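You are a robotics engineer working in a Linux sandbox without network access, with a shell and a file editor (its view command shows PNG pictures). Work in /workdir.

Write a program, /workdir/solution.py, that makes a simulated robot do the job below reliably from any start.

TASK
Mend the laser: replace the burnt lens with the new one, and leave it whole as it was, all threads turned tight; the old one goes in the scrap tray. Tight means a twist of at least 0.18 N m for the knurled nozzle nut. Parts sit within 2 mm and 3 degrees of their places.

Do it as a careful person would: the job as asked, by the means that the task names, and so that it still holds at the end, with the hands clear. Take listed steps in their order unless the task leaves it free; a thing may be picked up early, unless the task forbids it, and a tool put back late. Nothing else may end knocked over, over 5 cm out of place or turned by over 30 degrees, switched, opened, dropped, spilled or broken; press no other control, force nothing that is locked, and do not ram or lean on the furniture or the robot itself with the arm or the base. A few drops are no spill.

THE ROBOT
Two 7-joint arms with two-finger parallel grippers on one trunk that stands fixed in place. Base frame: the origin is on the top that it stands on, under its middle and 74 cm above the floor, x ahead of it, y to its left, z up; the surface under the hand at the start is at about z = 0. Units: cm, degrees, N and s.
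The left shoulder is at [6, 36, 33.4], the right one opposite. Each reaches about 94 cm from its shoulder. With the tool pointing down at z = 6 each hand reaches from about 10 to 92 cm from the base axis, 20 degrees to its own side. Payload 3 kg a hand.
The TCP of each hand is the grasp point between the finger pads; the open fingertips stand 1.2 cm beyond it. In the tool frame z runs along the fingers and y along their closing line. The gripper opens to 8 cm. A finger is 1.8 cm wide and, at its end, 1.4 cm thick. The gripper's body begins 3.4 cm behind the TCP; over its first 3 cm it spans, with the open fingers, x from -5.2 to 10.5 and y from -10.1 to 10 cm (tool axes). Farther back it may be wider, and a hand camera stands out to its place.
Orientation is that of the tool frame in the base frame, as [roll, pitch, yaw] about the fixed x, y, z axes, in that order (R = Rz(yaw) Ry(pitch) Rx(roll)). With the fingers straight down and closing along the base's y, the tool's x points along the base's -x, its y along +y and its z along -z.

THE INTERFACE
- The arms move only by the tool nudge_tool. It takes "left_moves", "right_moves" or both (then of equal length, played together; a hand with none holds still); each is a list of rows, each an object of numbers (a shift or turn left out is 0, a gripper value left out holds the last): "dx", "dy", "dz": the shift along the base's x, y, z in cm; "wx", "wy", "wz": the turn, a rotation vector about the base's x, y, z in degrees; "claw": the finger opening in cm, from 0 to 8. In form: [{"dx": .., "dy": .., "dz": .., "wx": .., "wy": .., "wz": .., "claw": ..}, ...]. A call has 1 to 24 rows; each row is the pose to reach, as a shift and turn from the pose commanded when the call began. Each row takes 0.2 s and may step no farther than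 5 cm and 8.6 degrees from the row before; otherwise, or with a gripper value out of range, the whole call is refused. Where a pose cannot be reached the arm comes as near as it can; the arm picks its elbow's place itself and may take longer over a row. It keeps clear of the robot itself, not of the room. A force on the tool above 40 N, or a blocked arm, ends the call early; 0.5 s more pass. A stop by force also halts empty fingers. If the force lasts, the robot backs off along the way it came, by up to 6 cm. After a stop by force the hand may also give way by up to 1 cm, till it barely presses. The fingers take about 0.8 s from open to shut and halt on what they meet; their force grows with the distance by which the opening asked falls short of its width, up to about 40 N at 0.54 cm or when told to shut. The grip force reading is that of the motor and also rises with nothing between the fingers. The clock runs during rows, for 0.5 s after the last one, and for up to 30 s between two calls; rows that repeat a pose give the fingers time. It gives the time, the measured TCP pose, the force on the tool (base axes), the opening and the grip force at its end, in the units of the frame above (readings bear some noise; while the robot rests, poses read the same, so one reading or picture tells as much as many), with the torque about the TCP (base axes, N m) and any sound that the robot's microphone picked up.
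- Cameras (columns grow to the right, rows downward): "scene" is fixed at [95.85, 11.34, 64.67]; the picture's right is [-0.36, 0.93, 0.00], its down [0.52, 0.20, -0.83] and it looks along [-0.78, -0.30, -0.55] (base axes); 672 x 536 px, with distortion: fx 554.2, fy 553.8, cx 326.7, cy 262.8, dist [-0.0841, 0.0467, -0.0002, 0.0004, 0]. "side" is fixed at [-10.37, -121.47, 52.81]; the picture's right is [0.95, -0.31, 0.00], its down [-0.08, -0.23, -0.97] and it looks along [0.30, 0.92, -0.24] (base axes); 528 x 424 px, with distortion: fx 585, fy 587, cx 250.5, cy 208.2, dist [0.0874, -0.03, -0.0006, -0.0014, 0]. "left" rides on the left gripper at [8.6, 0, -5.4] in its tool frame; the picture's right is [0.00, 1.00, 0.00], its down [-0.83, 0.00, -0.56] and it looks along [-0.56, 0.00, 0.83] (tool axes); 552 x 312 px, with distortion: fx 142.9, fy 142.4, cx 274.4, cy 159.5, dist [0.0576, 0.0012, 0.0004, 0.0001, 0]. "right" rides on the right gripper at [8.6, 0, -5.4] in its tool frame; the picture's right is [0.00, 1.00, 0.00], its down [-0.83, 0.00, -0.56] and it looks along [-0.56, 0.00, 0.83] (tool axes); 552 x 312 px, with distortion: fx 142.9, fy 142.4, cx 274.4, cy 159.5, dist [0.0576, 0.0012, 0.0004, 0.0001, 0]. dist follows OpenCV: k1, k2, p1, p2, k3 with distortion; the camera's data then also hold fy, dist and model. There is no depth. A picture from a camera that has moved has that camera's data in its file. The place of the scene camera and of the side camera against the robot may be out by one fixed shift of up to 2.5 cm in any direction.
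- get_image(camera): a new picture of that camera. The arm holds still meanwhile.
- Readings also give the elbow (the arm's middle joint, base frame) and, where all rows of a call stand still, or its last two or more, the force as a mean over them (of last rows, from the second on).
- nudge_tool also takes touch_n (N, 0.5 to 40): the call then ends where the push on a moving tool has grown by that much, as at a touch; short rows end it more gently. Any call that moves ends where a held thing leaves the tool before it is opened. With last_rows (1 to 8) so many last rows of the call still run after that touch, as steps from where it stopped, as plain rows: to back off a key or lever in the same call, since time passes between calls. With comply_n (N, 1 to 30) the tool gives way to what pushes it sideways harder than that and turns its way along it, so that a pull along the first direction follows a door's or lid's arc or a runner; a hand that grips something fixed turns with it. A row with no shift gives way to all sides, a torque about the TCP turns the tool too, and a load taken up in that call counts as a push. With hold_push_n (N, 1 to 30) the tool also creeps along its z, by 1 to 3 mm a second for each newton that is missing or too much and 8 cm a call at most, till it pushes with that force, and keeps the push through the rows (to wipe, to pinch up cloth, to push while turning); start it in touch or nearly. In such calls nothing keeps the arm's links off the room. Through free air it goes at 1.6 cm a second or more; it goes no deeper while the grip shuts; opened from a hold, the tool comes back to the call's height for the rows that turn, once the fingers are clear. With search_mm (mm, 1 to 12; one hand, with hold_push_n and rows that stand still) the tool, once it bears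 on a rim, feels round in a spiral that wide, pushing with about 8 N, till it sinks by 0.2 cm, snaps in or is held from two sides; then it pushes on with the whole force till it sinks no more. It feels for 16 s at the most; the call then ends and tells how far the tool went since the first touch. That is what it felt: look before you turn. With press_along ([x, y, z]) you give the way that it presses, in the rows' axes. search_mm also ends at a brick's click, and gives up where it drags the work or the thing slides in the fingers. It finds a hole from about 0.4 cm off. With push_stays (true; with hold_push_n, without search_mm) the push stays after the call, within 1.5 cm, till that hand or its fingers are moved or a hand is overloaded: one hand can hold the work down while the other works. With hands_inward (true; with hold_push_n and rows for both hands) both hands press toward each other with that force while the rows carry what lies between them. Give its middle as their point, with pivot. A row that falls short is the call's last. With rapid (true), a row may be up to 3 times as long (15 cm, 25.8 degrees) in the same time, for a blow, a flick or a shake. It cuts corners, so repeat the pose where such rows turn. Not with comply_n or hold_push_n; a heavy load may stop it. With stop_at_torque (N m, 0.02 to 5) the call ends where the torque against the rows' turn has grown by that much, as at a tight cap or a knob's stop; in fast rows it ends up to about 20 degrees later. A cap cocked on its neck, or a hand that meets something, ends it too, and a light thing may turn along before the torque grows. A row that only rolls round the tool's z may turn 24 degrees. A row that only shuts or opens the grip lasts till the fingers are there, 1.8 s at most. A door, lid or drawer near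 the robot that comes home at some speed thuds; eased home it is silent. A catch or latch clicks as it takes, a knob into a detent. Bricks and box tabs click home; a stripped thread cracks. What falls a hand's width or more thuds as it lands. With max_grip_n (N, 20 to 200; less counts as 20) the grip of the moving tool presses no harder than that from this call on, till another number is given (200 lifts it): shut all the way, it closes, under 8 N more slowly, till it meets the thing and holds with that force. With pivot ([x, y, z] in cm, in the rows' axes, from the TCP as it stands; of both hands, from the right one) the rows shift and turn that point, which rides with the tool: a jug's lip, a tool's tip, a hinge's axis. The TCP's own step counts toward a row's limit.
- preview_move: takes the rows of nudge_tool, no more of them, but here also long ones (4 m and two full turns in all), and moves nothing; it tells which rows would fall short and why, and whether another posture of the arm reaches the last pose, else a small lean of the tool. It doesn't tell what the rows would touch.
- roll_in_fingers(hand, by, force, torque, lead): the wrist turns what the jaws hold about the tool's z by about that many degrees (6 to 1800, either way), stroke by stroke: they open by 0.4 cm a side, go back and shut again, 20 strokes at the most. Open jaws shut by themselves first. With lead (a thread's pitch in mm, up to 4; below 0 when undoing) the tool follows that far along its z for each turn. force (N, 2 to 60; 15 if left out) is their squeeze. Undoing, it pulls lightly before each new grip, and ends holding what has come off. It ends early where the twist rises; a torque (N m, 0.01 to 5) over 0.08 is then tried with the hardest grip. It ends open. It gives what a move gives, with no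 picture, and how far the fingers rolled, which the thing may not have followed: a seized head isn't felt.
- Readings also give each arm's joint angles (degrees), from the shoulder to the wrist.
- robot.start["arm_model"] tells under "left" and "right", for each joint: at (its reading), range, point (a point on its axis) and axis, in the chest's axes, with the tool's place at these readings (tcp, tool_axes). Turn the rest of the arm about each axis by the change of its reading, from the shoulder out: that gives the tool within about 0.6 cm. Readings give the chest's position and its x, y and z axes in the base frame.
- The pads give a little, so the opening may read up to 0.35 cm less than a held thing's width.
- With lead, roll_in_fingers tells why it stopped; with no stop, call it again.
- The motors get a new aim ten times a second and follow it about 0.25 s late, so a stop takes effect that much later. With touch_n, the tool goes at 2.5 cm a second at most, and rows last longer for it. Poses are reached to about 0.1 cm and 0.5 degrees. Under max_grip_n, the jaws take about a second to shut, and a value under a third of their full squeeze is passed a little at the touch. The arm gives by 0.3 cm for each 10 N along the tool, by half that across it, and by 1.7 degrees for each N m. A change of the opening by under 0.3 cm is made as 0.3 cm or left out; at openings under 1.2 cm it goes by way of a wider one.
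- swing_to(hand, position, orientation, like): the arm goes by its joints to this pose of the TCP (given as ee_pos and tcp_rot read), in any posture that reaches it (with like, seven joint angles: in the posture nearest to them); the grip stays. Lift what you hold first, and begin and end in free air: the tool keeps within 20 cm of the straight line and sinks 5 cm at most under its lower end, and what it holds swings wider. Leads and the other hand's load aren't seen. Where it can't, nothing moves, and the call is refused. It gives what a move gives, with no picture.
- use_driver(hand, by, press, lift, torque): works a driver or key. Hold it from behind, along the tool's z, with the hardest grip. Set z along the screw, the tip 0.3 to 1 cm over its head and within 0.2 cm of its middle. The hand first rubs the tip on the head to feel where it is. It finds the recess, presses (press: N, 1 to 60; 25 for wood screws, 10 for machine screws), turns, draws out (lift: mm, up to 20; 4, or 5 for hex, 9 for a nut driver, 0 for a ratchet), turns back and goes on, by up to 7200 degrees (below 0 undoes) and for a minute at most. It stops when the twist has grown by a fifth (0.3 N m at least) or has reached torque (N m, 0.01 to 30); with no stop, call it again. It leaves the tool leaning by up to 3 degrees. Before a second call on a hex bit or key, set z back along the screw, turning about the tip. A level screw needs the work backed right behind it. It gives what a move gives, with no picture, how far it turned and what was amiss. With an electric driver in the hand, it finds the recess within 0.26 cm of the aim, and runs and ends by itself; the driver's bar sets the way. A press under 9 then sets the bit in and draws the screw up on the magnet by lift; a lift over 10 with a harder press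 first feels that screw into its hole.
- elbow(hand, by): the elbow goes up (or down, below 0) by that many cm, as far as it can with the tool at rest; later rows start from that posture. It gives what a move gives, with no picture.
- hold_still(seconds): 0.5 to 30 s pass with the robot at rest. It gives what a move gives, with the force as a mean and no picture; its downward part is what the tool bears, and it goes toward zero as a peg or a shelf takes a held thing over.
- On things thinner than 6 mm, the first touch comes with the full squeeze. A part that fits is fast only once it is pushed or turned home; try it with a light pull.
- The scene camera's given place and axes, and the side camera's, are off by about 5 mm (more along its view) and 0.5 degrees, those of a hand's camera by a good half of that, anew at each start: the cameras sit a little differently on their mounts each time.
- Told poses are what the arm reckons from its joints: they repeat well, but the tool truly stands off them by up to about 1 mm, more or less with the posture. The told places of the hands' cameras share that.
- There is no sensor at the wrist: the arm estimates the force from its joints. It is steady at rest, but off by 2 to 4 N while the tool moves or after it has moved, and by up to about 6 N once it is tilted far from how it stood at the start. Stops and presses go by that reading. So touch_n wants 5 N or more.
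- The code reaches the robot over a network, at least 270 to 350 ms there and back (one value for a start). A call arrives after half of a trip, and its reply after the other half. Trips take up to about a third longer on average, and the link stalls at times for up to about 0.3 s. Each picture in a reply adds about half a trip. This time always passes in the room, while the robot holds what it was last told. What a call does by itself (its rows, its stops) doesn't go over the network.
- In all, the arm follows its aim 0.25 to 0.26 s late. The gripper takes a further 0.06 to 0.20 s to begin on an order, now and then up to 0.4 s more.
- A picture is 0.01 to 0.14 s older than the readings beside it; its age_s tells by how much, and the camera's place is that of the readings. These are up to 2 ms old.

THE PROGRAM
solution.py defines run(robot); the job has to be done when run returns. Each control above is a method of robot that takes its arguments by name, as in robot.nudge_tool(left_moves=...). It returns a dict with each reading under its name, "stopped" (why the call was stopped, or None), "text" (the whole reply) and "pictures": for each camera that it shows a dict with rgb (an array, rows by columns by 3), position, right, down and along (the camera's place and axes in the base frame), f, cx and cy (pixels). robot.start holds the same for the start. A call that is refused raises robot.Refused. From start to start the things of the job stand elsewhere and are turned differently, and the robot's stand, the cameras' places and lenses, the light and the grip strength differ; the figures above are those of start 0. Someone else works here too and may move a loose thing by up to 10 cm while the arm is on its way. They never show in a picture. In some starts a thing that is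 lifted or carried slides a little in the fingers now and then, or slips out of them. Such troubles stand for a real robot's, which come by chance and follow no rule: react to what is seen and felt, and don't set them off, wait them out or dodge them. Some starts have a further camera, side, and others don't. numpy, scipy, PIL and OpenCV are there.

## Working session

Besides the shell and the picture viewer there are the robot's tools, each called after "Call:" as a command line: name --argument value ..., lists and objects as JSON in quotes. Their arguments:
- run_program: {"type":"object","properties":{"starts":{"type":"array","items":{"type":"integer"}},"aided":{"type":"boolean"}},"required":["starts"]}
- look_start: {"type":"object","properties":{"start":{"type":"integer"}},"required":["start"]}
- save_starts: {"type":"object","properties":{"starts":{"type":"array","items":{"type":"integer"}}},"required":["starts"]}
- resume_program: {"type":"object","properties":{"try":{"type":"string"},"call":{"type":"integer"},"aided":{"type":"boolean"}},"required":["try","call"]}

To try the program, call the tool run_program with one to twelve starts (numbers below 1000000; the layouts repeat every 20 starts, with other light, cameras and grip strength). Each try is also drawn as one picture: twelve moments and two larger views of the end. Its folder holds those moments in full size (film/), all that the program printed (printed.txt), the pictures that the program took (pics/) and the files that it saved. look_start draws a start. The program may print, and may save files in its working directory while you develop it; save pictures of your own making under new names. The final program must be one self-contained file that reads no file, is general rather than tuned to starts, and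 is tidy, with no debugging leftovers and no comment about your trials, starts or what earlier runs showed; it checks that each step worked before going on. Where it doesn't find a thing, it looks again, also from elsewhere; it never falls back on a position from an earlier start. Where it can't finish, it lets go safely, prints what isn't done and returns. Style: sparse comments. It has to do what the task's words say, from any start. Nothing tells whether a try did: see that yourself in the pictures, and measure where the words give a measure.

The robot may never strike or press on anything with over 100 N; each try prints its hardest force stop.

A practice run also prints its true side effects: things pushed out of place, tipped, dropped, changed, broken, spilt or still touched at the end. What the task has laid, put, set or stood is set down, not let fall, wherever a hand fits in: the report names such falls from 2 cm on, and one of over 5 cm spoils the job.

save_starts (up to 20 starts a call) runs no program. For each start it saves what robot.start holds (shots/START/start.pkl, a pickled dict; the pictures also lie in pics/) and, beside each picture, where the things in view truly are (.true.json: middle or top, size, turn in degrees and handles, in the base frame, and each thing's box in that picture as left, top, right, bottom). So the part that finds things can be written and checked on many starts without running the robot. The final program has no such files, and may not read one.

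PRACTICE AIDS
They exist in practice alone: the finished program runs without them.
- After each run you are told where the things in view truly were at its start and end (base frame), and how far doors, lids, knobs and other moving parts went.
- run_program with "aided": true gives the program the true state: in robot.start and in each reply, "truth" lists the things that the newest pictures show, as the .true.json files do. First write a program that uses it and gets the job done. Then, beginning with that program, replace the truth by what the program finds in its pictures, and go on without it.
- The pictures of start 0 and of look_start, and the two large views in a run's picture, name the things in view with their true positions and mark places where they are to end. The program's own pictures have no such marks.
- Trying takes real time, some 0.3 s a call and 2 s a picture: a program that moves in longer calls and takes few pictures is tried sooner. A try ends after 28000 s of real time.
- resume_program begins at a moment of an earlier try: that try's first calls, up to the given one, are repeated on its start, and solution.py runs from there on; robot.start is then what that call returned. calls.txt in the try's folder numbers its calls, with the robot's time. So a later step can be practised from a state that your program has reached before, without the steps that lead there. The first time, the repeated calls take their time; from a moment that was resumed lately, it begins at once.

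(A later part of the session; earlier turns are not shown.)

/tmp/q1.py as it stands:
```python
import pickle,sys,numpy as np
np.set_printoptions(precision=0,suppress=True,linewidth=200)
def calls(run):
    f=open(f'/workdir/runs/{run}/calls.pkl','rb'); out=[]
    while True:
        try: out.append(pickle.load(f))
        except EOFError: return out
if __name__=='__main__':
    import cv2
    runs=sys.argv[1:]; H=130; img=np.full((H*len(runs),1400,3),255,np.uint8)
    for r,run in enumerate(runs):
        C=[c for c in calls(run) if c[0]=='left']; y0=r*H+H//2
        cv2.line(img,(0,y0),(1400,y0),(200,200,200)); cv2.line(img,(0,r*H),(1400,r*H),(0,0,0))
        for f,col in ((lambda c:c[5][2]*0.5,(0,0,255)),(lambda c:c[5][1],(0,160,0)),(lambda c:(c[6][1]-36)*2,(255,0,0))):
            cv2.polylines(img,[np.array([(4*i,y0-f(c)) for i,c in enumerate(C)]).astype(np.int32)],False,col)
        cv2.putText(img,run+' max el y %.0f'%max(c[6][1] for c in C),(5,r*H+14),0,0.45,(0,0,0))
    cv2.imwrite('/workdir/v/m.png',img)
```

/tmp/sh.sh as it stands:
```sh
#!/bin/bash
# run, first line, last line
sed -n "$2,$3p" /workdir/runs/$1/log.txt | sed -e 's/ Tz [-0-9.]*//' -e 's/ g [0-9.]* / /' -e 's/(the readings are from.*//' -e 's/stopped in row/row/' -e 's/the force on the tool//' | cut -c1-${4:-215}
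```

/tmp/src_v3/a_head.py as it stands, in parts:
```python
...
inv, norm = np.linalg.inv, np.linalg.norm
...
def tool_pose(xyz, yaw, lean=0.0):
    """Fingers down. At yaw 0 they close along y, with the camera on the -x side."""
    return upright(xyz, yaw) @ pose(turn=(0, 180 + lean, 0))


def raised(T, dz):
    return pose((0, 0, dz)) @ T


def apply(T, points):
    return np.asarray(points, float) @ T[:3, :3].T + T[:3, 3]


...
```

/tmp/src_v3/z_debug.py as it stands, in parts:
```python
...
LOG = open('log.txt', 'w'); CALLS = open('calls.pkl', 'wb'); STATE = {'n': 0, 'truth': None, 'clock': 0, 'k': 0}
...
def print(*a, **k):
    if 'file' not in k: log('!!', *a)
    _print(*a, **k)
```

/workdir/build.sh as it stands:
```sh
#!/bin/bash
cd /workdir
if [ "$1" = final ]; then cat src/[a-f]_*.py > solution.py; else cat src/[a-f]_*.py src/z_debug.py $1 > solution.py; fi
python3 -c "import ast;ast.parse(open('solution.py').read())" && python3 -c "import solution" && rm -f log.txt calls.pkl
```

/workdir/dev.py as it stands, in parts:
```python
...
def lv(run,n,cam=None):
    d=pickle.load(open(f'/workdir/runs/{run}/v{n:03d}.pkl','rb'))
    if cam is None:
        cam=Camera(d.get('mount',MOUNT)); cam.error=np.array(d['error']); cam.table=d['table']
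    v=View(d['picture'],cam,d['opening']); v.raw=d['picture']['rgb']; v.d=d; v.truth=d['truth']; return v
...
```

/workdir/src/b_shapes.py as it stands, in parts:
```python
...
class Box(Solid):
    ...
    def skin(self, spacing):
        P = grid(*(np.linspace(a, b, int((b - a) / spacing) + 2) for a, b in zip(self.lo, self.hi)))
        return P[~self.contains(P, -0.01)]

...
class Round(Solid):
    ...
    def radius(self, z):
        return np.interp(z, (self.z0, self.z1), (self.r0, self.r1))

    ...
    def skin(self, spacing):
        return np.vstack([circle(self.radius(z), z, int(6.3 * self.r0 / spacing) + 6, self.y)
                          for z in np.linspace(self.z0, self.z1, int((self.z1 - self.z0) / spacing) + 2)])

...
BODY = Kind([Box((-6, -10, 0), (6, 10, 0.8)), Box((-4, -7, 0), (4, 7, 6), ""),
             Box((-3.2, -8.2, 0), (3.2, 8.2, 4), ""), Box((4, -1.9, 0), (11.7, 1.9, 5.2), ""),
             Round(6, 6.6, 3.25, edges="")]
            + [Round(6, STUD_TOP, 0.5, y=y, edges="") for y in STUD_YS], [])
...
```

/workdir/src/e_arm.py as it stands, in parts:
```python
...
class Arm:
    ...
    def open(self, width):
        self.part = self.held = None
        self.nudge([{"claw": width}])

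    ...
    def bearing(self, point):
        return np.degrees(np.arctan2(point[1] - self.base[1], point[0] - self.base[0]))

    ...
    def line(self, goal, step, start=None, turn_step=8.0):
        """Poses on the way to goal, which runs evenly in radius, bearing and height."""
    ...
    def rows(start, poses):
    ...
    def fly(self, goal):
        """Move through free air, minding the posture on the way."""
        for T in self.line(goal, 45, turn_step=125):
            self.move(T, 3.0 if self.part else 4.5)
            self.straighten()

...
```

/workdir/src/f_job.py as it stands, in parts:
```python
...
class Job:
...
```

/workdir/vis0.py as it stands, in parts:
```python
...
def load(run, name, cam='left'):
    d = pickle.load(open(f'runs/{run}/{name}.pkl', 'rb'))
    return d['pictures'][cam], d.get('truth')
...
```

```bash
cd /workdir && n=$(grep -n '!!' runs/024_start15/log.txt | head -1 | cut -d: -f1); /tmp/sh.sh 024_start15 $((n-30)) $((n+45)) 330 | cut -c1-330
```

```text
[394|172]    r move<travel<withdraw [57.5  -3.82 30.44] yaw 16.0 tilt 0.3 F [-0.6, -1.3, 0.2] w 5.92 q1,3,7 50 -19 13 el [ 17 -27  63]  
[396|173]    r straighten<travel<withdraw [57.4  -3.82 30.47] yaw 16.0 tilt 0.3 F [-0.7, -1.4, -0.4] w 5.92 q1,3,7 33 -1 16 el [ 18 -28  63]  
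[399|174]    r move<travel<withdraw [ 62.31 -39.37  32.98] yaw -14.3 tilt 0.2 F [0.5, 1.0, 0.3] w 5.92 q1,3,7 13 -17 10 el [ 16 -36  64]  
[402|175]    r move<travel<withdraw [ 46.61 -68.62  35.48] yaw -44.1 tilt 0.2 F [1.3, -0.1, -0.1] w 5.92 q1,3,7 -6 -32 8 el [  9 -41  66]  
[404|176]    r straighten<travel<withdraw [ 46.56 -68.65  35.48] yaw -44.1 tilt 0.2 F [1.1, 0.0, -0.2] w 5.92 q1,3,7 -34 -4 6 el [ 10 -39  66]  
[407|177]    r move<travel<withdraw [ 18.94 -81.98  37.98] yaw -74.0 tilt 0.2 F [0.9, 0.5, -0.5] w 5.92 q1,3,7 -50 -22 5 el [  3 -37  66]  
[408|178]    r straighten<travel<withdraw [ 18.84 -81.97  38.02] yaw -74.0 tilt 0.2 F [-0.1, 0.6, 0.0] w 5.92 q1,3,7 -69 -5 1 el [  6 -37  66]  
[408|179]    preview l [ 16.23 -24.32   1.65] yaw -10 tilt 40 False
[408|180]    preview l [ 15.73 -23.84   1.79] yaw 90 tilt 25 False
[408|181]    preview l [ 15.73 -23.73   1.65] yaw 90 tilt 40 True
[408|181] -> plan_pick new lens True cpu 0.6
[414|182]    l move<travel<pick_up [54.85  5.03 34.52] yaw -95.1 tilt 13.5 F [-0.3, 0.6, 0.3] w 6.7 q1,3,7 29 8 -55 el [17 29 63]  
[418|183]    l move<travel<pick_up [ 38.53 -13.38  21.09] yaw 177.2 tilt 26.5 F [0.8, 0.5, -0.4] w 6.7 q1,3,7 40 20 -87 el [15 24 62]  
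[422|184]    l move<travel<pick_up [ 15.76 -23.77   7.69] yaw 90.6 tilt 40.2 F [0.9, 0.6, -0.4] w 6.7 q1,3,7 41 34 -62 el [23 16 53]  
[423|185]    l straighten<travel<pick_up [ 15.69 -23.82   7.7 ] yaw 90.6 tilt 40.2 F [1.4, 0.2, -0.8] w 6.7 q1,3,7 40 35 -64 el [23 16 52]  
[424|186]    l move<travel<pick_up [ 15.67 -23.71   4.64] yaw 90.5 tilt 40.0 F [-0.8, 0.4, -0.9] w 6.7 q1,3,7 39 36 -64 el [24 15 50]  
[425|187]    l straighten<travel<pick_up [ 15.56 -23.78   4.68] yaw 90.5 tilt 40.0 F [-1.0, 0.3, -1.2] w 6.7 q1,3,7 37 37 -68 el [25 15 50]  
[425|188] look 19 look<follow<pick_up lag [-0.05 -0.02 -0.03]
[425|188] -> follow new lens True [ 15.65 -24.11  -0.  ] [([15.8, -24.2, 1.0], 79.0, 0)]
[428|189]    l move<descend_onto<pick_up [ 15.65 -23.59   2.14] yaw 90.5 tilt 40.0 F [0.7, 0.4, -0.4] w 6.7 q1,3,7 36 38 -68 el [26 15 48]  
[430|190]    l move<descend_onto<pick_up [ 15.68 -23.59   1.61] yaw 89.9 tilt 40.0 F [0.4, 0.2, -0.2] w 6.7 q1,3,7 36 38 -68 el [27 15 48]  
[431|191]    l settle<descend_onto<pick_up [ 15.66 -23.59   1.61] yaw 90.4 tilt 40.0 F [0.6, 0.6, -0.3] w 6.7 q1,3,7 36 38 -68 el [26 15 47]  
[433|192]    l close<grip<pick_up [ 15.67 -23.59   1.61] yaw 90.5 tilt 40.0 F [0.6, 0.6, -0.1] w 5.02 q1,3,7 36 38 -68 el [26 15 47]  
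[436|193]    l move<pick_up<take [ 15.62 -23.63   4.65] yaw 90.5 tilt 40.0 F [1.5, 1.3, -1.7] w 5.02 q1,3,7 36 38 -68 el [25 15 50]  
[436|194]    preview l [ 16.17 -21.51  13.61] yaw 70 tilt 40 True
[436|194] -> plan_spot new lens True cpu 0.3
[438|195]    l move<travel<park [ 16.2  -21.42   4.63] yaw 70.4 tilt 40.0 F [-0.3, 0.0, -2.4] w 5.02 q1,3,7 28 41 -90 el [29 17 47]  
[440|196]    l straighten<travel<park [ 16.19 -21.42   4.58] yaw 70.4 tilt 40.0 F [-0.4, 1.7, -2.6] w 5.02 q1,3,7 26 42 -100 el [30 18 46]  
[441|197]    l move<set_down<park [ 16.   -21.61   3.88] yaw 70.2 tilt 40.3 F [-0.2, 2.6, -1.8] w 5.02 q1,3,7 26 42 -100 el [30 18 46] row 4 (left hand): the arm was blocked ['the left forearm leant on something, up to 19 N']
[442|198]    l move<set_down<park [ 16.02 -21.64   3.83] yaw 70.3 tilt 40.2 F [-0.3, 2.1, -1.1] w 5.02 q1,3,7 26 42 -100 el [30 18 46] row 2 (left hand): the arm was blocked ['the left forearm leant on something, up to 19 N']
[442|198] !! Trying again: the left hand was held up on its way.
[442|198] == recover new lens
[445|199]    l move<recover<persist [ 15.97 -21.68   6.88] yaw 70.2 tilt 40.4 F [0.7, -0.1, -2.2] w 5.02 q1,3,7 27 42 -99 el [29 18 48]  
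[445|200]    preview l [ 16.18 -21.51  13.61] yaw 70 tilt 40 True
[445|200] -> plan_spot new lens True cpu 0.3
[447|201]    l move<travel<park [ 16.24 -21.46   4.55] yaw 70.2 tilt 40.1 F [0.7, 0.3, -1.7] w 5.02 q1,3,7 26 42 -100 el [30 18 46]  
[448|202]    l straighten<travel<park [ 16.15 -21.48   4.52] yaw 70.2 tilt 40.1 F [1.0, 0.5, -1.5] w 5.02 q1,3,7 26 42 -100 el [30 18 46]  
[450|203]    l move<set_down<park [ 16.11 -21.62   3.99] yaw 70.1 tilt 40.3 F [0.6, 0.9, -1.0] w 5.02 q1,3,7 26 42 -100 el [30 18 46] row 3 (left hand): the arm was blocked (forearm on something outside) ['the left forearm leant on something, up to 47 N', 'hardest press of base, trunk or arm so far: 32 N']
[451|204]    l move<set_down<park [ 16.02 -21.77   3.85] yaw 69.9 tilt 40.5 F [0.8, 0.8, -0.8] w 5.02 q1,3,7 26 42 -101 el [30 18 45] row 3 (left hand): the arm was blocked (forearm on something outside) ['the left forearm leant on something, up to 14 N', 'hardest press of base, trunk or arm so far: 32 N']
[451|204] !! Trying again: the left hand was held up on its way.
[451|204] == recover new lens
[454|205]    l move<recover<persist [ 16.01 -21.77   6.89] yaw 69.9 tilt 40.6 F [-0.4, 0.0, -3.1] w 5.02 q1,3,7 27 42 -100 el [29 18 48]  ['hardest press of base, trunk or arm so far: 32 N']
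[454|206]    preview l [ 16.18 -21.51  13.61] yaw 70 tilt 40 True
[454|206] -> plan_spot new lens True cpu 0.3
[456|207]    l move<travel<park [ 16.16 -21.54   4.63] yaw 69.9 tilt 39.9 F [0.7, 0.5, -3.3] w 5.02 q1,3,7 27 41 -100 el [30 18 46]  ['hardest press of base, trunk or arm so far: 32 N']
[457|208]    l straighten<travel<park [ 16.08 -21.62   4.65] yaw 69.9 tilt 39.9 F [1.0, 0.6, -3.1] w 5.02 q1,3,7 27 41 -100 el [30 18 46]  ['hardest press of base, trunk or arm so far: 32 N']
[459|209]    l move<set_down<park [ 16.   -21.77   3.64] yaw 69.8 tilt 40.1 F [1.1, 0.8, -1.3] w 5.02 q1,3,7 27 42 -101 el [30 18 45] row 5 (left hand): the arm was blocked (forearm on something outside) ['the left forearm leant on something, up to 25 N', 'hardest press of base, trunk or arm so far: 32 N']
[460|210]    l move<set_down<park [ 15.99 -22.06   3.78] yaw 69.3 tilt 41.1 F [1.2, -1.1, -1.5] w 5.02 q1,3,7 26 43 -102 el [30 18 45] row 3 (left hand): the arm was blocked (forearm on something outside) ['the left forearm leant on something, up to 52 N', 'hardest press of base, trunk or arm so far: 32 N']
[460|210] !! Trying again: the left hand was held up on its way.
[460|210] == recover new lens
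[462|211]    l move<recover<persist [ 16.02 -22.     6.78] yaw 69.3 tilt 41.2 F [-0.1, 1.4, -3.1] w 5.02 q1,3,7 26 42 -100 el [29 18 48]  ['the left forearm leant on something, up to 14 N', 'hardest press of base, trunk or arm so far: 32 N']
[462|212]    preview l [ 16.18 -21.51  13.61] yaw 69 tilt 40 True
[462|212] -> plan_spot new lens True cpu 0.3
[465|213]    l move<travel<park [ 16.13 -21.5    4.56] yaw 69.1 tilt 40.0 F [1.2, 0.8, -1.9] w 5.02 q1,3,7 27 42 -101 el [30 18 46]  ['hardest press of base, trunk or arm so far: 32 N']
[466|214]    l straighten<travel<park [ 16.01 -21.52   4.53] yaw 69.1 tilt 40.0 F [1.4, 0.8, -1.3] w 5.02 q1,3,7 27 42 -101 el [30 18 46]  ['hardest press of base, trunk or arm so far: 32 N']
[467|215]    l move<set_down<park [ 16.12 -21.57   3.88] yaw 69.1 tilt 40.0 F [0.7, 0.6, -1.4] w 5.02 q1,3,7 27 42 -101 el [30 18 46] row 3 (left hand): the arm was blocked ['the left forearm leant on something, up to 13 N', 'hardest press of base, trunk or arm so far: 32 N']
[468|216]    l move<set_down<park [ 16.12 -21.65   3.67] yaw 69.1 tilt 39.8 F [0.8, -0.3, -0.8] w 5.02 q1,3,7 27 41 -102 el [30 18 46] row 3 (left hand): the arm was blocked ['the left forearm leant on something, up to 41 N', 'hardest press of base, trunk or arm so far: 32 N']
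[468|216] !! Trying again: the left hand was held up on its way.
[468|216] == recover new lens
[471|217]    l move<recover<persist [ 16.11 -21.66   6.68] yaw 69.1 tilt 39.9 F [1.6, 1.1, -1.1] w 5.02 q1,3,7 28 40 -100 el [29 18 48]  ['hardest press of base, trunk or arm so far: 32 N']
[471|218]    preview l [ 16.19 -21.51  13.61] yaw 69 tilt 40 True
[471|218] -> plan_spot new lens True cpu 0.2
[473|219]    l move<travel<park [ 16.13 -21.52   4.64] yaw 69.0 tilt 40.1 F [0.8, 0.1, -1.5] w 5.02 q1,3,7 27 41 -101 el [30 18 46]  ['hardest press of base, trunk or arm so far: 32 N']
[474|220]    l straighten<travel<park [ 15.97 -21.51   4.62] yaw 69.0 tilt 40.1 F [1.0, 0.3, -1.7] w 5.02 q1,3,7 27 41 -101 el [30 18 46]  ['hardest press of base, trunk or arm so far: 32 N']
[476|221]    l move<set_down<park [ 16.   -21.71   3.83] yaw 68.8 tilt 40.2 F [0.6, 1.0, -1.2] w 5.02 q1,3,7 27 41 -102 el [30 18 46] row 4 (left hand): the arm was blocked ['the left forearm leant on something, up to 34 N', 'hardest press of base, trunk or arm so far: 32 N']
[477|222]    l move<set_down<park [ 16.09 -21.71   3.77] yaw 68.9 tilt 40.2 F [1.3, 0.7, -1.2] w 5.02 q1,3,7 27 41 -102 el [30 17 45] row 2 (left hand): the arm was blocked ['the left forearm leant on something, up to 44 N', 'hardest press of base, trunk or arm so far: 32 N']
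[477|222] !! Stopped: the left hand was held up on its way. Not done: fit the new lens; fit the pressure ring; fit the gas nozzle; fit the nozzle nut; fit the nozzle nut; check the nuts
[477|223]    preview l [ 16.19 -21.51  13.61] yaw 69 tilt 40 True
[477|223] -> plan_spot new lens True cpu 0.2
[479|224]    l move<travel<park [ 16.17 -21.57   4.11] yaw 68.9 tilt 40.1 F [0.7, 0.2, -1.6] w 5.02 q1,3,7 27 41 -102 el [30 18 46] row 2 (left hand): the arm was blocked ['the left forearm leant on something, up to 17 N', 'hardest press of base, trunk or arm so far: 32 N']
[480|225]    l move<travel<park [ 16.19 -21.56   4.67] yaw 69.0 tilt 40.1 F [1.2, 0.7, -2.5] w 5.02 q1,3,7 27 41 -102 el [30 18 46]  ['hardest press of base, trunk or arm so far: 32 N']
[482|226]    l straighten<travel<park [ 16.1  -21.62   4.63] yaw 69.0 tilt 40.1 F [1.3, 0.8, -1.5] w 5.02 q1,3,7 27 41 -102 el [30 18 46]  ['hardest press of base, trunk or arm so far: 32 N']
[483|227]    l move<set_down<park [ 15.98 -21.79   3.71] yaw 68.9 tilt 40.2 F [0.8, 1.0, -2.9] w 5.02 q1,3,7 27 41 -102 el [30 18 45] row 5 (left hand): the arm was blocked ['the left forearm leant on something, up to 51 N', 'hardest press of base, trunk or arm so far: 37 N']
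[484|228]    l move<set_down<park [ 16.02 -21.85   3.71] yaw 68.9 tilt 40.4 F [1.1, -0.2, -1.6] w 5.02 q1,3,7 27 42 -102 el [30 18 45] row 3 (left hand): the arm was blocked ['the left forearm leant on something, up to 36 N', 'hardest press of base, trunk or arm so far: 37 N']
[486|229]    l let_go<run<<module> [ 15.96 -21.95   3.74] yaw 68.7 tilt 40.7 F [0.2, -0.2, -1.8] w 5.02 q1,3,7 26 42 -102 el [30 18 45] row 2 (left hand): the arm was blocked ['the left forearm leant on something, up to 31 N', 'hardest press of base, trunk or arm so far: 37 N']
[487|230]    l open<let_go<run [ 15.96 -21.95   3.75] yaw 68.8 tilt 40.7 F [0.4, -0.2, -1.4] w 5.71 q1,3,7 26 42 -102 el [30 18 45]  ['the left forearm leant on something, up to 8 N', 'hardest press of base, trunk or arm so far: 37 N']
```

```bash
cd /workdir && grep -n '!!' runs/024_start4/log.txt; /tmp/sh.sh 024_start4 1 50 260
```

```text
18:[21|14] !! Trying again: the laser head does not look as expected.
271:[484|231] !! Trying again: the left hand was held up on its way.
275:[487|233] !! Trying again: the left hand was held up on its way.
279:[489|235] !! Trying again: the left hand was held up on its way.
526:[874|432] !! The lens is replaced and the head is whole and tight.
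[2|1]    r move<travel<withdraw [ 38.81 -66.52  37.48] yaw -37.1 tilt 0.2 F [1.4, 1.7, -1.6] w 8.0 q1,3,7 -27 -15 -1 el [  2 -36  66]  
[5|2]    r move<travel<withdraw [ 19.01 -82.02  38.  ] yaw -74.2 tilt 0.5 F [0.6, 1.4, -0.6] w 8.0 q1,3,7 -42 -29 7 el [  2 -38  66]  
[6|3]    r straighten<travel<withdraw [ 19.01 -82.    38.02] yaw -74.1 tilt 0.5 F [0.6, 0.5, 1.2] w 8.0 q1,3,7 -68 -6 1 el [  5 -37  66]  
[6|4]    preview l [34.1  -2.91 40.  ] yaw -9 tilt 0 True
[9|5]    l move<travel<overviews [34.08 -2.91 39.95] yaw -9.1 tilt 0.1 F [0.5, 0.4, 2.0] w 8.0 q1,3,7 41 12 42 el [ 5 35 66]  
[9|6] look 1 look<overviews<survey lag [-0.01 -0.   -0.01]
[12|7]    l roll<swivel<overviews [34.05 -2.95 39.99] yaw 170.3 tilt 0.2 F [-0.3, 0.9, -0.1] w 8.0 q1,3,7 60 -6 -134 el [ 7 36 66]  
[12|8] look 2 look<overviews<survey lag [-0.03 -0.07  0.04]
[12|8]    search [ 21.2 -10.8   0. ] yaw -4 score 0.89
[12|8]    fit survey<persist<run at [ 21.37 -11.02   0.  ] d [ 0.19 -0.2   0.  ] [-0.   0.   3.1] support 0.63
[16|9]    l move<travel<calibrate [ 21.4  -11.    19.02] yaw -179.5 tilt 0.2 F [0.1, 0.0, 1.8] w 8.0 q1,3,7 66 6 -108 el [ 9 26 64]  
[16|10] look 3 look<calibrate<survey lag [-0.02 -0.02  0.  ]
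[18|11]    l roll<swivel<calibrate [ 21.38 -10.97  19.  ] yaw -90.0 tilt 0.2 F [0.5, 0.5, 0.2] w 8.0 q1,3,7 67 5 -18 el [ 9 26 64]  
[18|12] look 4 look<calibrate<survey lag [-0.02 -0.    0.02]
[21|13]    l roll<swivel<calibrate [ 21.44 -10.95  18.99] yaw -0.9 tilt 0.0 F [0.0, -0.2, 1.3] w 8.0 q1,3,7 67 4 71 el [ 9 26 64]  
[21|14] look 5 look<calibrate<survey lag [-0.03 -0.02  0.01]
[21|14]    fit calibrate<survey<persist at [ 21.24 -10.79   0.  ] d [-0.14  0.23 -0.  ] [ 0.  -0.   0.8] support 0.50 cam [ 0.1   0.11  0.06  0.39 -0.41 -0.3 ]
[21|14] !! Trying again: the laser head does not look as expected.
[21|14] == recover new lens
[23|15]    l open<recover<persist [ 21.43 -10.94  19.  ] yaw -1.4 tilt 0.1 F [-0.2, 0.0, 1.3] w 8.0 q1,3,7 67 4 71 el [ 9 26 64]  
[24|16]    l recover<persist<run [ 21.43 -10.96  22.99] yaw -1.4 tilt 0.1 F [-1.0, 0.6, 0.8] w 8.0 q1,3,7 67 5 70 el [ 8 29 65]  
[24|17]    preview l [34.1  -2.91 40.  ] yaw -9 tilt 0 True
[27|18]    l move<travel<overviews [34.06 -2.86 40.08] yaw -9.0 tilt 0.1 F [-0.4, -1.4, 1.1] w 8.0 q1,3,7 65 -10 47 el [ 7 37 66]  
[29|19]    l straighten<travel<overviews [34.04 -2.9  40.12] yaw -9.0 tilt 0.1 F [0.0, -0.8, 1.3] w 8.0 q1,3,7 42 11 43 el [ 5 35 66]  
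[29|20] look 6 look<overviews<survey lag [-0.01 -0.03 -0.01]
[32|21]    l roll<swivel<overviews [33.99 -2.96 40.05] yaw 170.8 tilt 0.2 F [-0.6, -0.5, 1.2] w 8.0 q1,3,7 58 -3 -134 el [ 7 36 66]  
[32|22] look 7 look<overviews<survey lag [-0.03 -0.03  0.01]
[32|22]    search [ 20.8 -11.2   0. ] yaw -0 score 0.83
[32|22]    fit survey<persist<run at [ 21.06 -10.81  -0.  ] d [ 0.26  0.39 -0.  ] [ 0.    0.   -0.02] support 0.41
[36|23]    l move<travel<calibrate [ 21.05 -10.74  19.08] yaw -179.0 tilt 0.2 F [-0.6, 0.0, 0.9] w 8.0 q1,3,7 64 8 -107 el [ 9 27 65]  
[36|24] look 8 look<calibrate<survey lag [-0.03 -0.04  0.02]
[38|25]    l roll<swivel<calibrate [ 21.09 -10.81  19.08] yaw -89.6 tilt 0.2 F [-0.4, -0.8, -0.2] w 8.0 q1,3,7 64 8 -17 el [ 9 27 65]  
[38|26] look 9 look<calibrate<survey lag [-0.   -0.03 -0.01]
[40|27]    l roll<swivel<calibrate [ 21.05 -10.81  19.06] yaw -0.4 tilt 0.1 F [-1.0, -0.3, -0.2] w 8.0 q1,3,7 65 7 72 el [ 9 27 64]  
[40|28] look 10 look<calibrate<survey lag [ 0.02 -0.02  0.  ]
[40|28]    fit calibrate<survey<persist at [ 20.93 -11.1   -0.  ] d [-0.14 -0.29  0.  ] [-0.    0.   -0.15] support 0.90 cam [ 0.31  0.33  0.26  0.28 -0.1  -0.18]
[43|29]    l open<calibrate<survey [ 21.08 -10.81  19.06] yaw -0.9 tilt 0.1 F [-0.9, -0.9, -0.3] w 3.19 q1,3,7 65 7 72 el [ 9 27 64]  
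[45|30]    l move<calibrate<survey [ 20.99 -16.59  18.94] yaw -0.8 tilt 0.1 F [-1.6, 0.1, 0.9] w 3.19 q1,3,7 66 8 75 el [11 23 63]  
[46|31]    l move<calibrate<survey [ 20.88 -16.55  13.52] yaw -0.8 tilt 0.1 F [-1.6, 0.9, 2.2] w 3.19 q1,3,7 66 8 76 el [12 20 61]  
[46|32] look 11 calibrate<survey<persist lag [-0.02 -0.02 -0.02]
[50|33]    l roll<calibrate<survey [ 20.86 -16.53  13.5 ] yaw -179.2 tilt 0.2 F [-1.2, 0.0, 1.0] w 3.19 q1,3,7 38 36 -91 el [17 21 60]  
[50|34] look 12 calibrate<survey<persist lag [-0.02 -0.06 -0.02]
[50|34]    fit calibrate<survey<persist at [ 20.92 -11.1   -0.  ] d [-0.01  0.   -0.  ] [0.   0.   0.05] support 0.85 cam [ 0.3   0.31  0.25  0.25 -0.12 -0.17]
[50|34]    search [21.2 18.   0. ] yaw -0 score 0.90
[50|34] == hunt new lens
[50|35]    preview l [ -3.4  -13.76   7.95] yaw 94 tilt 0 False
[50|36]    preview l [  3.67 -10.83   9.45] yaw 102 tilt 0 False
[50|37]    preview l [  3.67 -15.83   7.95] yaw 102 tilt 0 False
[50|38]    preview l [ 10.74 -13.76  13.95] yaw 110 tilt 0 True
[55|39]    l move<travel<close_views [ 20.87 -16.56  15.47] yaw -179.0 tilt 0.1 F [-1.2, 0.8, 1.2] w 3.19 q1,3,7 36 38 -92 el [16 22 61]  
```

```bash
cd /workdir && /tmp/sh.sh 024_start4 232 300 300 | grep -v 'preview.*False' | cut -c1-300; grep -l 'leant' runs/02[024]_*/log.txt
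```

```text
[425|199]    r move<travel<discard [21.05 18.82  6.91] yaw 15.1 tilt 0.2 F [0.5, 2.1, -1.0] w 5.03 q1,3,7 80 -5 56 el [ 11 -14  57]  
[427|200]    r move<travel<discard [21.03 18.83  6.4 ] yaw 15.1 tilt 0.3 F [0.6, 0.6, -0.3] w 5.03 q1,3,7 80 -6 56 el [ 10 -14  57]  
[427|201] look 24 look<discard<scrap lag [-0.02  0.   -0.  ] true held [-0.2   0.02  1.1 ] tilt 0
[427|201]    search [20.2 18.8  0. ] yaw 178 score 0.77
[430|202]    r move<set_down<discard [21.04 18.79  3.96] yaw 15.1 tilt 0.5 F [0.1, 2.3, -1.1] w 5.03 q1,3,7 79 -4 55 el [ 11 -13  56]  
[433|203]    r lower<set_down<discard [21.   18.85  2.45] yaw 14.6 tilt 0.1 F [0.2, 1.3, 0.5] w 5.03 q1,3,7 80 -4 56 el [ 11 -12  55] row 13 (right hand):  changed by as much as was asked 
[435|204]    r open<set_down<discard [21.01 18.86  2.46] yaw 14.6 tilt 0.4 F [0.4, 0.5, 0.2] w 5.92 q1,3,7 80 -5 56 el [ 11 -12  55]  
[437|205]    r move<set_down<discard [21.   18.81  6.91] yaw 14.6 tilt 0.4 F [0.7, 0.8, -0.9] w 5.92 q1,3,7 80 -5 57 el [ 11 -14  57]  
[437|206] look 25 look<follow<discard lag [0.   0.04 0.01]
[437|206] -> follow burnt lens True [20.95 18.72  0.4 ] [([21.2, 18.9, 1.4], -26.0, 0)]
[437|206] == take new lens
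[440|207]    r move<travel<withdraw [20.97 18.83 26.9 ] yaw 14.6 tilt 0.4 F [0.6, 0.2, -0.9] w 5.92 q1,3,7 80 -6 60 el [  9 -24  64]  
[443|208]    r move<travel<withdraw [49.31 -2.81 29.65] yaw -7.3 tilt 0.3 F [0.0, 0.7, 0.3] w 5.92 q1,3,7 57 -20 44 el [ 13 -30  65]  
[445|209]    r straighten<travel<withdraw [49.29 -2.88 29.64] yaw -7.3 tilt 0.3 F [-0.6, 1.5, -0.4] w 5.92 q1,3,7 57 -20 44 el [ 13 -30  65]  
[448|210]    r move<travel<withdraw [ 58.28 -35.8   32.43] yaw -29.8 tilt 0.3 F [1.2, 2.1, -0.3] w 5.92 q1,3,7 36 -34 32 el [ 12 -37  65]  
[450|211]    r straighten<travel<withdraw [ 58.28 -35.93  32.37] yaw -29.8 tilt 0.3 F [0.5, 1.7, 0.2] w 5.92 q1,3,7 9 -9 31 el [ 12 -36  65]  
[453|212]    r move<travel<withdraw [ 45.95 -66.12  35.28] yaw -51.9 tilt 0.2 F [0.5, 1.2, -0.3] w 5.92 q1,3,7 -9 -26 19 el [  7 -40  66]  
[454|213]    r straighten<travel<withdraw [ 45.95 -66.21  35.24] yaw -51.9 tilt 0.1 F [0.5, 0.0, -0.3] w 5.92 q1,3,7 -33 -4 15 el [  8 -38  66]  
[457|214]    r move<travel<withdraw [ 18.9  -81.97  37.99] yaw -74.1 tilt 0.1 F [0.6, 1.3, 0.5] w 5.92 q1,3,7 -49 -23 5 el [  3 -37  66]  
[459|215]    r straighten<travel<withdraw [ 18.85 -82.05  37.98] yaw -74.1 tilt 0.1 F [-0.1, 1.5, 0.0] w 5.92 q1,3,7 -69 -5 1 el [  5 -37  66]  
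[459|216]    preview l [  4.77 -20.17   1.83] yaw -120 tilt 22 True
[459|216] -> plan_pick new lens True cpu 0.5
[462|217]    l move<travel<pick_up [51.69  2.92 34.28] yaw -45.3 tilt 7.4 F [-0.4, -0.3, -0.8] w 6.71 q1,3,7 37 -1 -10 el [12 32 65]  
[465|218]    l move<travel<pick_up [ 31.08 -14.38  20.49] yaw -83.2 tilt 14.9 F [0.5, -1.0, 0.0] w 6.71 q1,3,7 49 14 -27 el [13 25 64]  
[468|219]    l move<travel<pick_up [  4.74 -20.13   6.68] yaw -119.6 tilt 21.8 F [0.0, -0.5, -0.5] w 6.71 q1,3,7 63 26 -40 el [13 14 57]  
[469|220]    l move<travel<pick_up [  4.79 -20.15   4.66] yaw -120.2 tilt 22.1 F [0.3, -0.6, 1.1] w 6.71 q1,3,7 64 25 -41 el [13 13 55]  
[469|221] look 26 look<follow<pick_up lag [ 0.01 -0.01  0.05]
[469|221] -> follow new lens True [  4.53 -20.58   0.  ] [([4.7, -20.3, 1.0], 161.0, 0)]
[472|222]    l move<descend_onto<pick_up [  4.69 -20.31   2.35] yaw -120.2 tilt 22.1 F [0.6, -1.0, 0.6] w 6.71 q1,3,7 66 23 -42 el [14 12 54]  
[474|223]    l move<descend_onto<pick_up [  4.73 -20.25   1.85] yaw -120.2 tilt 22.1 F [-0.9, -0.9, 0.6] w 6.71 q1,3,7 66 22 -42 el [14 11 53]  
[475|224]    l settle<descend_onto<pick_up [  4.74 -20.37   1.83] yaw -120.2 tilt 21.6 F [-0.9, -0.8, 0.9] w 6.71 q1,3,7 66 22 -42 el [13 11 53]  
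[476|225]    l settle<descend_onto<pick_up [  4.65 -20.25   1.84] yaw -120.2 tilt 22.1 F [-1.0, 0.1, 0.4] w 6.71 q1,3,7 66 22 -42 el [13 11 53]  
[478|226]    l close<grip<pick_up [  4.66 -20.26   1.84] yaw -120.2 tilt 22.1 F [-1.3, 0.1, 0.2] w 5.03 q1,3,7 66 22 -42 el [13 11 53]  
[479|227]    l move<pick_up<take [  4.65 -20.24   2.84] yaw -120.2 tilt 22.1 F [-1.0, -0.3, -1.0] w 5.03 q1,3,7 66 23 -41 el [13 12 54] row 4 (left hand): the arm was blocked (arm near the robot's body) 
[481|228]    l move<pick_up<take [  4.67 -20.25   4.87] yaw -120.2 tilt 22.1 F [-1.6, -1.7, -1.4] w 5.03 q1,3,7 64 25 -41 el [13 13 56]  
[481|229]    preview l [ 26.26 -26.22  13.85] yaw 140 tilt 22 True
[481|229] -> plan_spot new lens True cpu 0.2
[483|230]    l move<travel<park [  4.64 -20.29   5.29] yaw -120.2 tilt 22.0 F [1.0, -3.5, 0.6] w 5.03 q1,3,7 64 25 -40 el [13 13 56] row 2 (left hand): the arm was blocked (arm near the robot's body) ['the left forearm leant on something, up to 13 N']
[484|231]    l move<travel<park [  4.67 -20.27   4.93] yaw -120.2 tilt 22.1 F [-0.7, 0.1, -0.6] w 5.03 q1,3,7 64 25 -40 el [13 13 56] row 1 (left hand): the arm was blocked (arm near the robot's body) 
[484|231] !! Trying again: the left hand was held up on its way.
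[484|231] == recover new lens
[485|232]    l move<recover<persist [  4.63 -20.25   5.09] yaw -120.2 tilt 22.1 F [0.0, -0.3, -1.2] w 5.03 q1,3,7 64 25 -40 el [13 13 56] row 2 (left hand): the arm was blocked (arm near the robot's body) 
[487|233]    l move<recover<persist [  4.8  -20.31   6.1 ] yaw -119.8 tilt 22.2 F [-0.7, 0.8, -1.4] w 5.03 q1,3,7 64 25 -40 el [13 14 56] row 4 (left hand): the arm was blocked (forearm on the robot's body) ['the left forearm leant on something, up to 25 N']
[487|233] !! Trying again: the left hand was held up on its way.
[487|233] == recover new lens
[488|234]    l move<recover<persist [  4.79 -20.3    6.07] yaw -119.8 tilt 22.2 F [0.1, -1.3, -0.7] w 5.03 q1,3,7 64 25 -40 el [13 14 56] row 1 (left hand): the arm was blocked (forearm on the robot's body) ['the left forearm leant on something, up to 9 N']
[489|235]    l move<recover<persist [  4.85 -20.35   6.49] yaw -119.8 tilt 22.2 F [-1.0, -0.7, -0.7] w 5.03 q1,3,7 63 26 -40 el [13 14 57] row 3 (left hand): the arm was blocked (arm near the robot's body) ['the left forearm leant on something, up to 6 N']
[489|235] !! Trying again: the left hand was held up on its way.
[489|235] == recover new lens
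[490|236]    l move<recover<persist [  4.87 -20.33   6.67] yaw -119.8 tilt 22.2 F [-0.8, -1.5, -2.3] w 5.03 q1,3,7 63 26 -40 el [13 14 57] row 2 (left hand): the arm was blocked (arm near the robot's body) 
[493|237]    l move<recover<persist [  4.84 -20.31   9.53] yaw -119.8 tilt 22.2 F [-0.5, -1.1, -2.4] w 5.03 q1,3,7 60 29 -39 el [13 16 58]  ['the left forearm leant on something, up to 9 N']
[493|238]    preview l [ 26.26 -26.22  13.85] yaw 140 tilt 22 True
[493|238] -> plan_spot new lens True cpu 0.4
[495|239]    l move<travel<park [  4.84 -20.37  12.78] yaw -119.8 tilt 22.2 F [-0.1, 0.4, -0.6] w 5.03 q1,3,7 57 33 -39 el [12 18 60]  
[496|240]    l straighten<travel<park [  4.86 -20.44  12.82] yaw -119.8 tilt 22.2 F [-0.2, 0.1, -0.2] w 5.03 q1,3,7 64 27 -49 el [10 18 60]  
[500|241]    l move<travel<park [ 26.25 -26.13  12.9 ] yaw 140.4 tilt 21.9 F [-1.5, -0.4, 0.3] w 5.03 q1,3,7 43 36 -141 el [24 13 49]  
[500|242]    l straighten<travel<park [ 26.25 -26.13  12.9 ] yaw 140.4 tilt 21.9 F [-1.5, -0.4, 0.3] w 5.03 q1,3,7 43 36 -141 el [24 13 49]  
[503|243]    l move<travel<park [ 26.21 -26.31   4.82] yaw 139.9 tilt 21.9 F [-2.6, 0.1, 0.9] w 5.03 q1,3,7 45 33 -141 el [24 11 44]  
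[504|244]    l straighten<travel<park [ 26.16 -26.35   4.93] yaw 139.9 tilt 21.8 F [-0.7, 0.7, -0.4] w 5.03 q1,3,7 53 21 -147 el [22 10 46]  
[506|245]    l move<set_down<park [ 26.31 -26.28   3.34] yaw 139.9 tilt 22.2 F [-2.4, -2.0, 0.2] w 5.03 q1,3,7 53 21 -147 el [22 10 45]  
[509|246]    l lower<set_down<park [ 26.27 -26.25   1.84] yaw 140.4 tilt 22.2 F [-1.0, -0.4, 1.8] w 5.03 q1,3,7 53 21 -147 el [22 10 44] row 13 (left hand):  changed by as much as was asked 
[511|247]    l open<set_down<park [ 26.27 -26.25   1.83] yaw 140.4 tilt 22.2 F [-0.8, -0.3, 1.4] w 6.72 q1,3,7 53 21 -147 el [22 10 44]  
[513|248]    l move<set_down<park [ 26.2  -26.21   6.34] yaw 140.4 tilt 22.0 F [-1.3, -1.1, -0.1] w 6.72 q1,3,7 52 22 -146 el [22 11 47]  
[513|249] look 27 look<follow<park lag [-0.01 -0.04  0.  ]
[513|249] -> follow new lens True [ 26.15 -26.22  -0.  ] [([26.2, -26.1, 1.0], 62.0, 0)]
[513|249] == take new lens
[513|250]    preview l [ 26.15 -26.22   1.97] yaw 130 tilt 0 True
[513|250] -> plan_pick new lens True cpu 0.5
[516|251]    l move<travel<pick_up [ 26.11 -26.25   4.68] yaw 129.9 tilt 0.3 F [-1.3, -0.3, -0.3] w 6.72 q1,3,7 54 19 -145 el [20 12 51]  
runs/020_start18/log.txt
runs/020_start4/log.txt
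runs/024_start15/log.txt
runs/024_start4/log.txt
```

```bash
cd /workdir && cat > /tmp/k1.py <<'E'
import sys; sys.path.insert(0,'/tmp')
exec(open('/workdir/dev.py').read())
from q1 import calls
np.set_printoptions(precision=1,suppress=True,linewidth=200)
def links(side,q,s=0):
    m=pickle.load(open(f'/workdir/shots/{s}/start.pkl','rb'))['arm_model'][side]
    P=np.array(m['point']+[m['tcp']],float); A=np.array(m['axis']+[m['tool_axes'][2]],float)
    for i in range(6,-1,-1):
        R=Rotation.from_rotvec(A[i]*(q[i]-m['at'][i]),degrees=True).as_matrix()
        P[i+1:]=P[i]+(P[i+1:]-P[i])@R.T; A[i+1:]=A[i+1:]@R.T
    return P+(0,0,33.4),A
if __name__=='__main__':
    C=calls('024_start15'); head=lv('024_start15',19).d['head']
    pts=apply(head,skin(BODY.solids,0.4))
    for c in C:
        if c[0]=='left' and c[4][2,2]>-0.8 and c[4][2,3]<4:
            P,A=links('left',c[5]); W=P[5]; y=A[5]; z=A[4]; x=np.cross(y,z)
            L=(pts-W)@np.array([x,y,z]).T
            d=np.hypot(L[:,0],np.maximum(L[:,2],0))
            i=np.argmin(np.hypot(d,np.maximum(abs(L[:,1])-7.5,0)))
            print(c[4][:3,3],np.round(c[5]),'W',W,'inTool',apply(inv(c[4]),W),'y',y,'near',pts[i],L[i],'tool r,d',np.hypot(*apply(inv(c[4]),pts[i])[:2]).round(1),apply(inv(c[4]),pts[i])[2].round(1),bool(c[7]))
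E
python3 /tmp/k1.py | head -12
```

```text
[ 15.6 -23.6   2.1] [  36.   52.   38.  111. -150.   12.  -68.] W [ 23.9 -12.8  20.2] inTool [  3.4  -8.3 -20.8] y [-0.4 -0.7  0.6] near [ 24.9 -16.    0.8] [ -0.8  -9.6 -17.2] tool r,d 11.4 -3.8 False
[ 15.7 -23.6   1.6] [  36.   52.   38.  110. -151.   12.  -68.] W [ 23.9 -12.8  19.7] inTool [  3.4  -8.2 -20.8] y [-0.4 -0.7  0.6] near [ 24.9 -16.    0.8] [ -0.8  -9.3 -16.7] tool r,d 11.2 -4.3 False
[ 15.7 -23.6   1.6] [  36.   52.   38.  111. -151.   13.  -68.] W [ 23.8 -12.8  19.6] inTool [  3.3  -8.2 -20.7] y [-0.4 -0.7  0.6] near [ 24.9 -16.    0.8] [ -1.   -9.2 -16.7] tool r,d 11.2 -4.2 False
[ 15.7 -23.6   1.6] [  36.   52.   38.  111. -151.   13.  -68.] W [ 23.8 -12.8  19.6] inTool [  3.3  -8.3 -20.7] y [-0.4 -0.7  0.6] near [ 24.9 -16.    0.8] [ -1.   -9.2 -16.7] tool r,d 11.2 -4.2 False
[ 16.  -21.6   3.9] [  26.   57.   42.  109. -143.   -2. -100.] W [ 29.1 -10.8  18.7] inTool [ -1.6  -8.7 -20.7] y [-0.1 -0.8  0.6] near [ 27.7 -12.2   6. ] [ -0.   -6.8 -10.9] tool r,d 11.5 -9.9 True
[ 16.  -21.6   3.8] [  26.   57.   42.  109. -143.   -2. -100.] W [ 29.1 -10.8  18.7] inTool [ -1.6  -8.8 -20.7] y [-0.1 -0.8  0.6] near [ 26.5 -16.    0.3] [ -0.   -7.5 -17.8] tool r,d 12.0 -2.9 True
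[ 16.1 -21.6   4. ] [  26.   57.   42.  109. -143.   -2. -100.] W [ 29.3 -10.8  18.8] inTool [ -1.7  -8.7 -20.8] y [-0.1 -0.8  0.6] near [ 27.7 -13.    4.9] [  0.   -7.  -12.3] tool r,d 11.7 -8.4 True
[ 16.  -21.8   3.8] [  26.   57.   42.  109. -143.   -2. -101.] W [ 29.3 -10.9  18.6] inTool [ -1.7  -8.7 -20.8] y [-0.1 -0.8  0.6] near [ 27.7 -13.    5.6] [ -0.   -6.5 -11.5] tool r,d 11.4 -9.3 True
[ 16.  -21.8   3.6] [  27.   57.   42.  109. -143.   -2. -101.] W [ 29.2 -11.   18.4] inTool [ -1.7  -8.8 -20.7] y [-0.1 -0.8  0.6] near [ 28.  -11.5   6. ] [ -0.   -7.4 -10.1] tool r,d 11.9 -10.7 True
[ 16.  -22.1   3.8] [  26.   58.   43.  108. -144.   -2. -102.] W [ 29.4 -11.1  18.3] inTool [ -1.8  -8.8 -20.8] y [-0.1 -0.8  0.6] near [ 27.7 -13.    4.5] [ -0.   -7.3 -12. ] tool r,d 11.9 -8.8 True
[ 16.1 -21.6   3.9] [  27.   56.   42.  109. -143.   -3. -101.] W [ 29.3 -10.9  18.7] inTool [ -1.8  -8.7 -20.8] y [-0.1 -0.8  0.6] near [ 26.9 -16.    0.5] [  0.   -7.3 -17.6] tool r,d 12.1 -3.2 True
[ 16.1 -21.7   3.7] [  27.   57.   41.  109. -142.   -3. -102.] W [ 29.4 -11.   18.6] inTool [ -1.8  -8.7 -20.8] y [-0.1 -0.8  0.6] near [ 27.7 -13.8   4. ] [ -0.   -6.8 -13.3] tool r,d 11.8 -7.5 True
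```

```bash
cd /workdir && cat > x7.py <<'E'


def run(robot):
    import re
    job = Job(robot); L, R = job.arms
    def pv(arm, T):
        poses = [arm.tool]
        for W in (raised(T, 8), T, raised(T, 10)): poses += arm.line(W, 15, poses[-1], 60)
        return robot.preview_move(**{f"{arm.side}_moves": arm.rows(poses[0], poses[1:25])})["text"]
    L.fly(tool_pose(Arm.REST['left'], -8)); R.fly(tool_pose((45, -30, 32), 10))
    for p in ((17.2, -30.5), (15.7, -24.2), (4.7, -20.3), (7, -24), (19, -38), (22, -28), (0, -22), (9, -14)):
        b = R.bearing(p)
        for lean in (25, 40, 55):
            out = ''
            for dy in (-60, -40, -20, 0, 20, 40, 60):
                T = tool_pose((*p, 1.8), b + dy, lean); t = pv(R, T)
                m = re.findall(r'short by ([\d.]+) cm', t)
                out += ' %4s%s/%2.0f' % (m[-1] if m else '.', 'o' if 'other arm' in t else 'b' if 'body' in t else 'r' if m else ' ', R.radius(apply(T, (0, 0, -25))))
            print(p, 'r %.0f b %.0f' % (R.radius(p), b), '%3d' % lean, out, file=LOG, flush=True)
E
./build.sh x7.py
```

```text
(no output)
```

Call:
run_program --starts '[0]' --aided true

```text
start 0: the program ran to its end; ended at 73 s after 170 calls; force stops 0; side effects: none; picture: runs/025_start0/film.png
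truly, at the start (base frame, cm): lens middle [15.6, -23.1, 1.0], turned -178.0 degrees; pressure ring middle [31.0, -11.0, 8.1], turned -90.0 degrees; gas nozzle middle [31.0, -11.0, 12.0], turned -90.0 degrees; knurled nozzle nut middle [31.0, -5.5, 10.6], turned -90.0 degrees; knurled nozzle nut middle [31.0, -16.5, 10.6], turned -90.0 degrees; burnt lens middle [31.0, -11.0, 6.9], turned -90.0 degrees; scrap tray top [31.0, 19.0, 0.4], turned -90.0 degrees; leaflet middle [62.3, -4.1, 13.3], turned -93.0 degrees; scrap tray middle [31.0, 19.0, 1.4], turned -90.0 degrees
truly, at the end (base frame, cm): lens middle [15.6, -23.1, 1.0], turned -178.0 degrees; pressure ring middle [31.0, -11.0, 8.1], turned -90.0 degrees; gas nozzle middle [31.0, -11.0, 12.0], turned -90.0 degrees; knurled nozzle nut middle [31.0, -5.5, 10.6], turned -90.0 degrees; knurled nozzle nut middle [31.0, -16.5, 10.6], turned -90.0 degrees; burnt lens middle [31.0, -11.0, 6.9], turned -90.0 degrees; scrap tray top [31.0, 19.0, 0.4], turned -90.0 degrees; leaflet middle [62.3, -4.1, 13.3], turned -93.0 degrees
```

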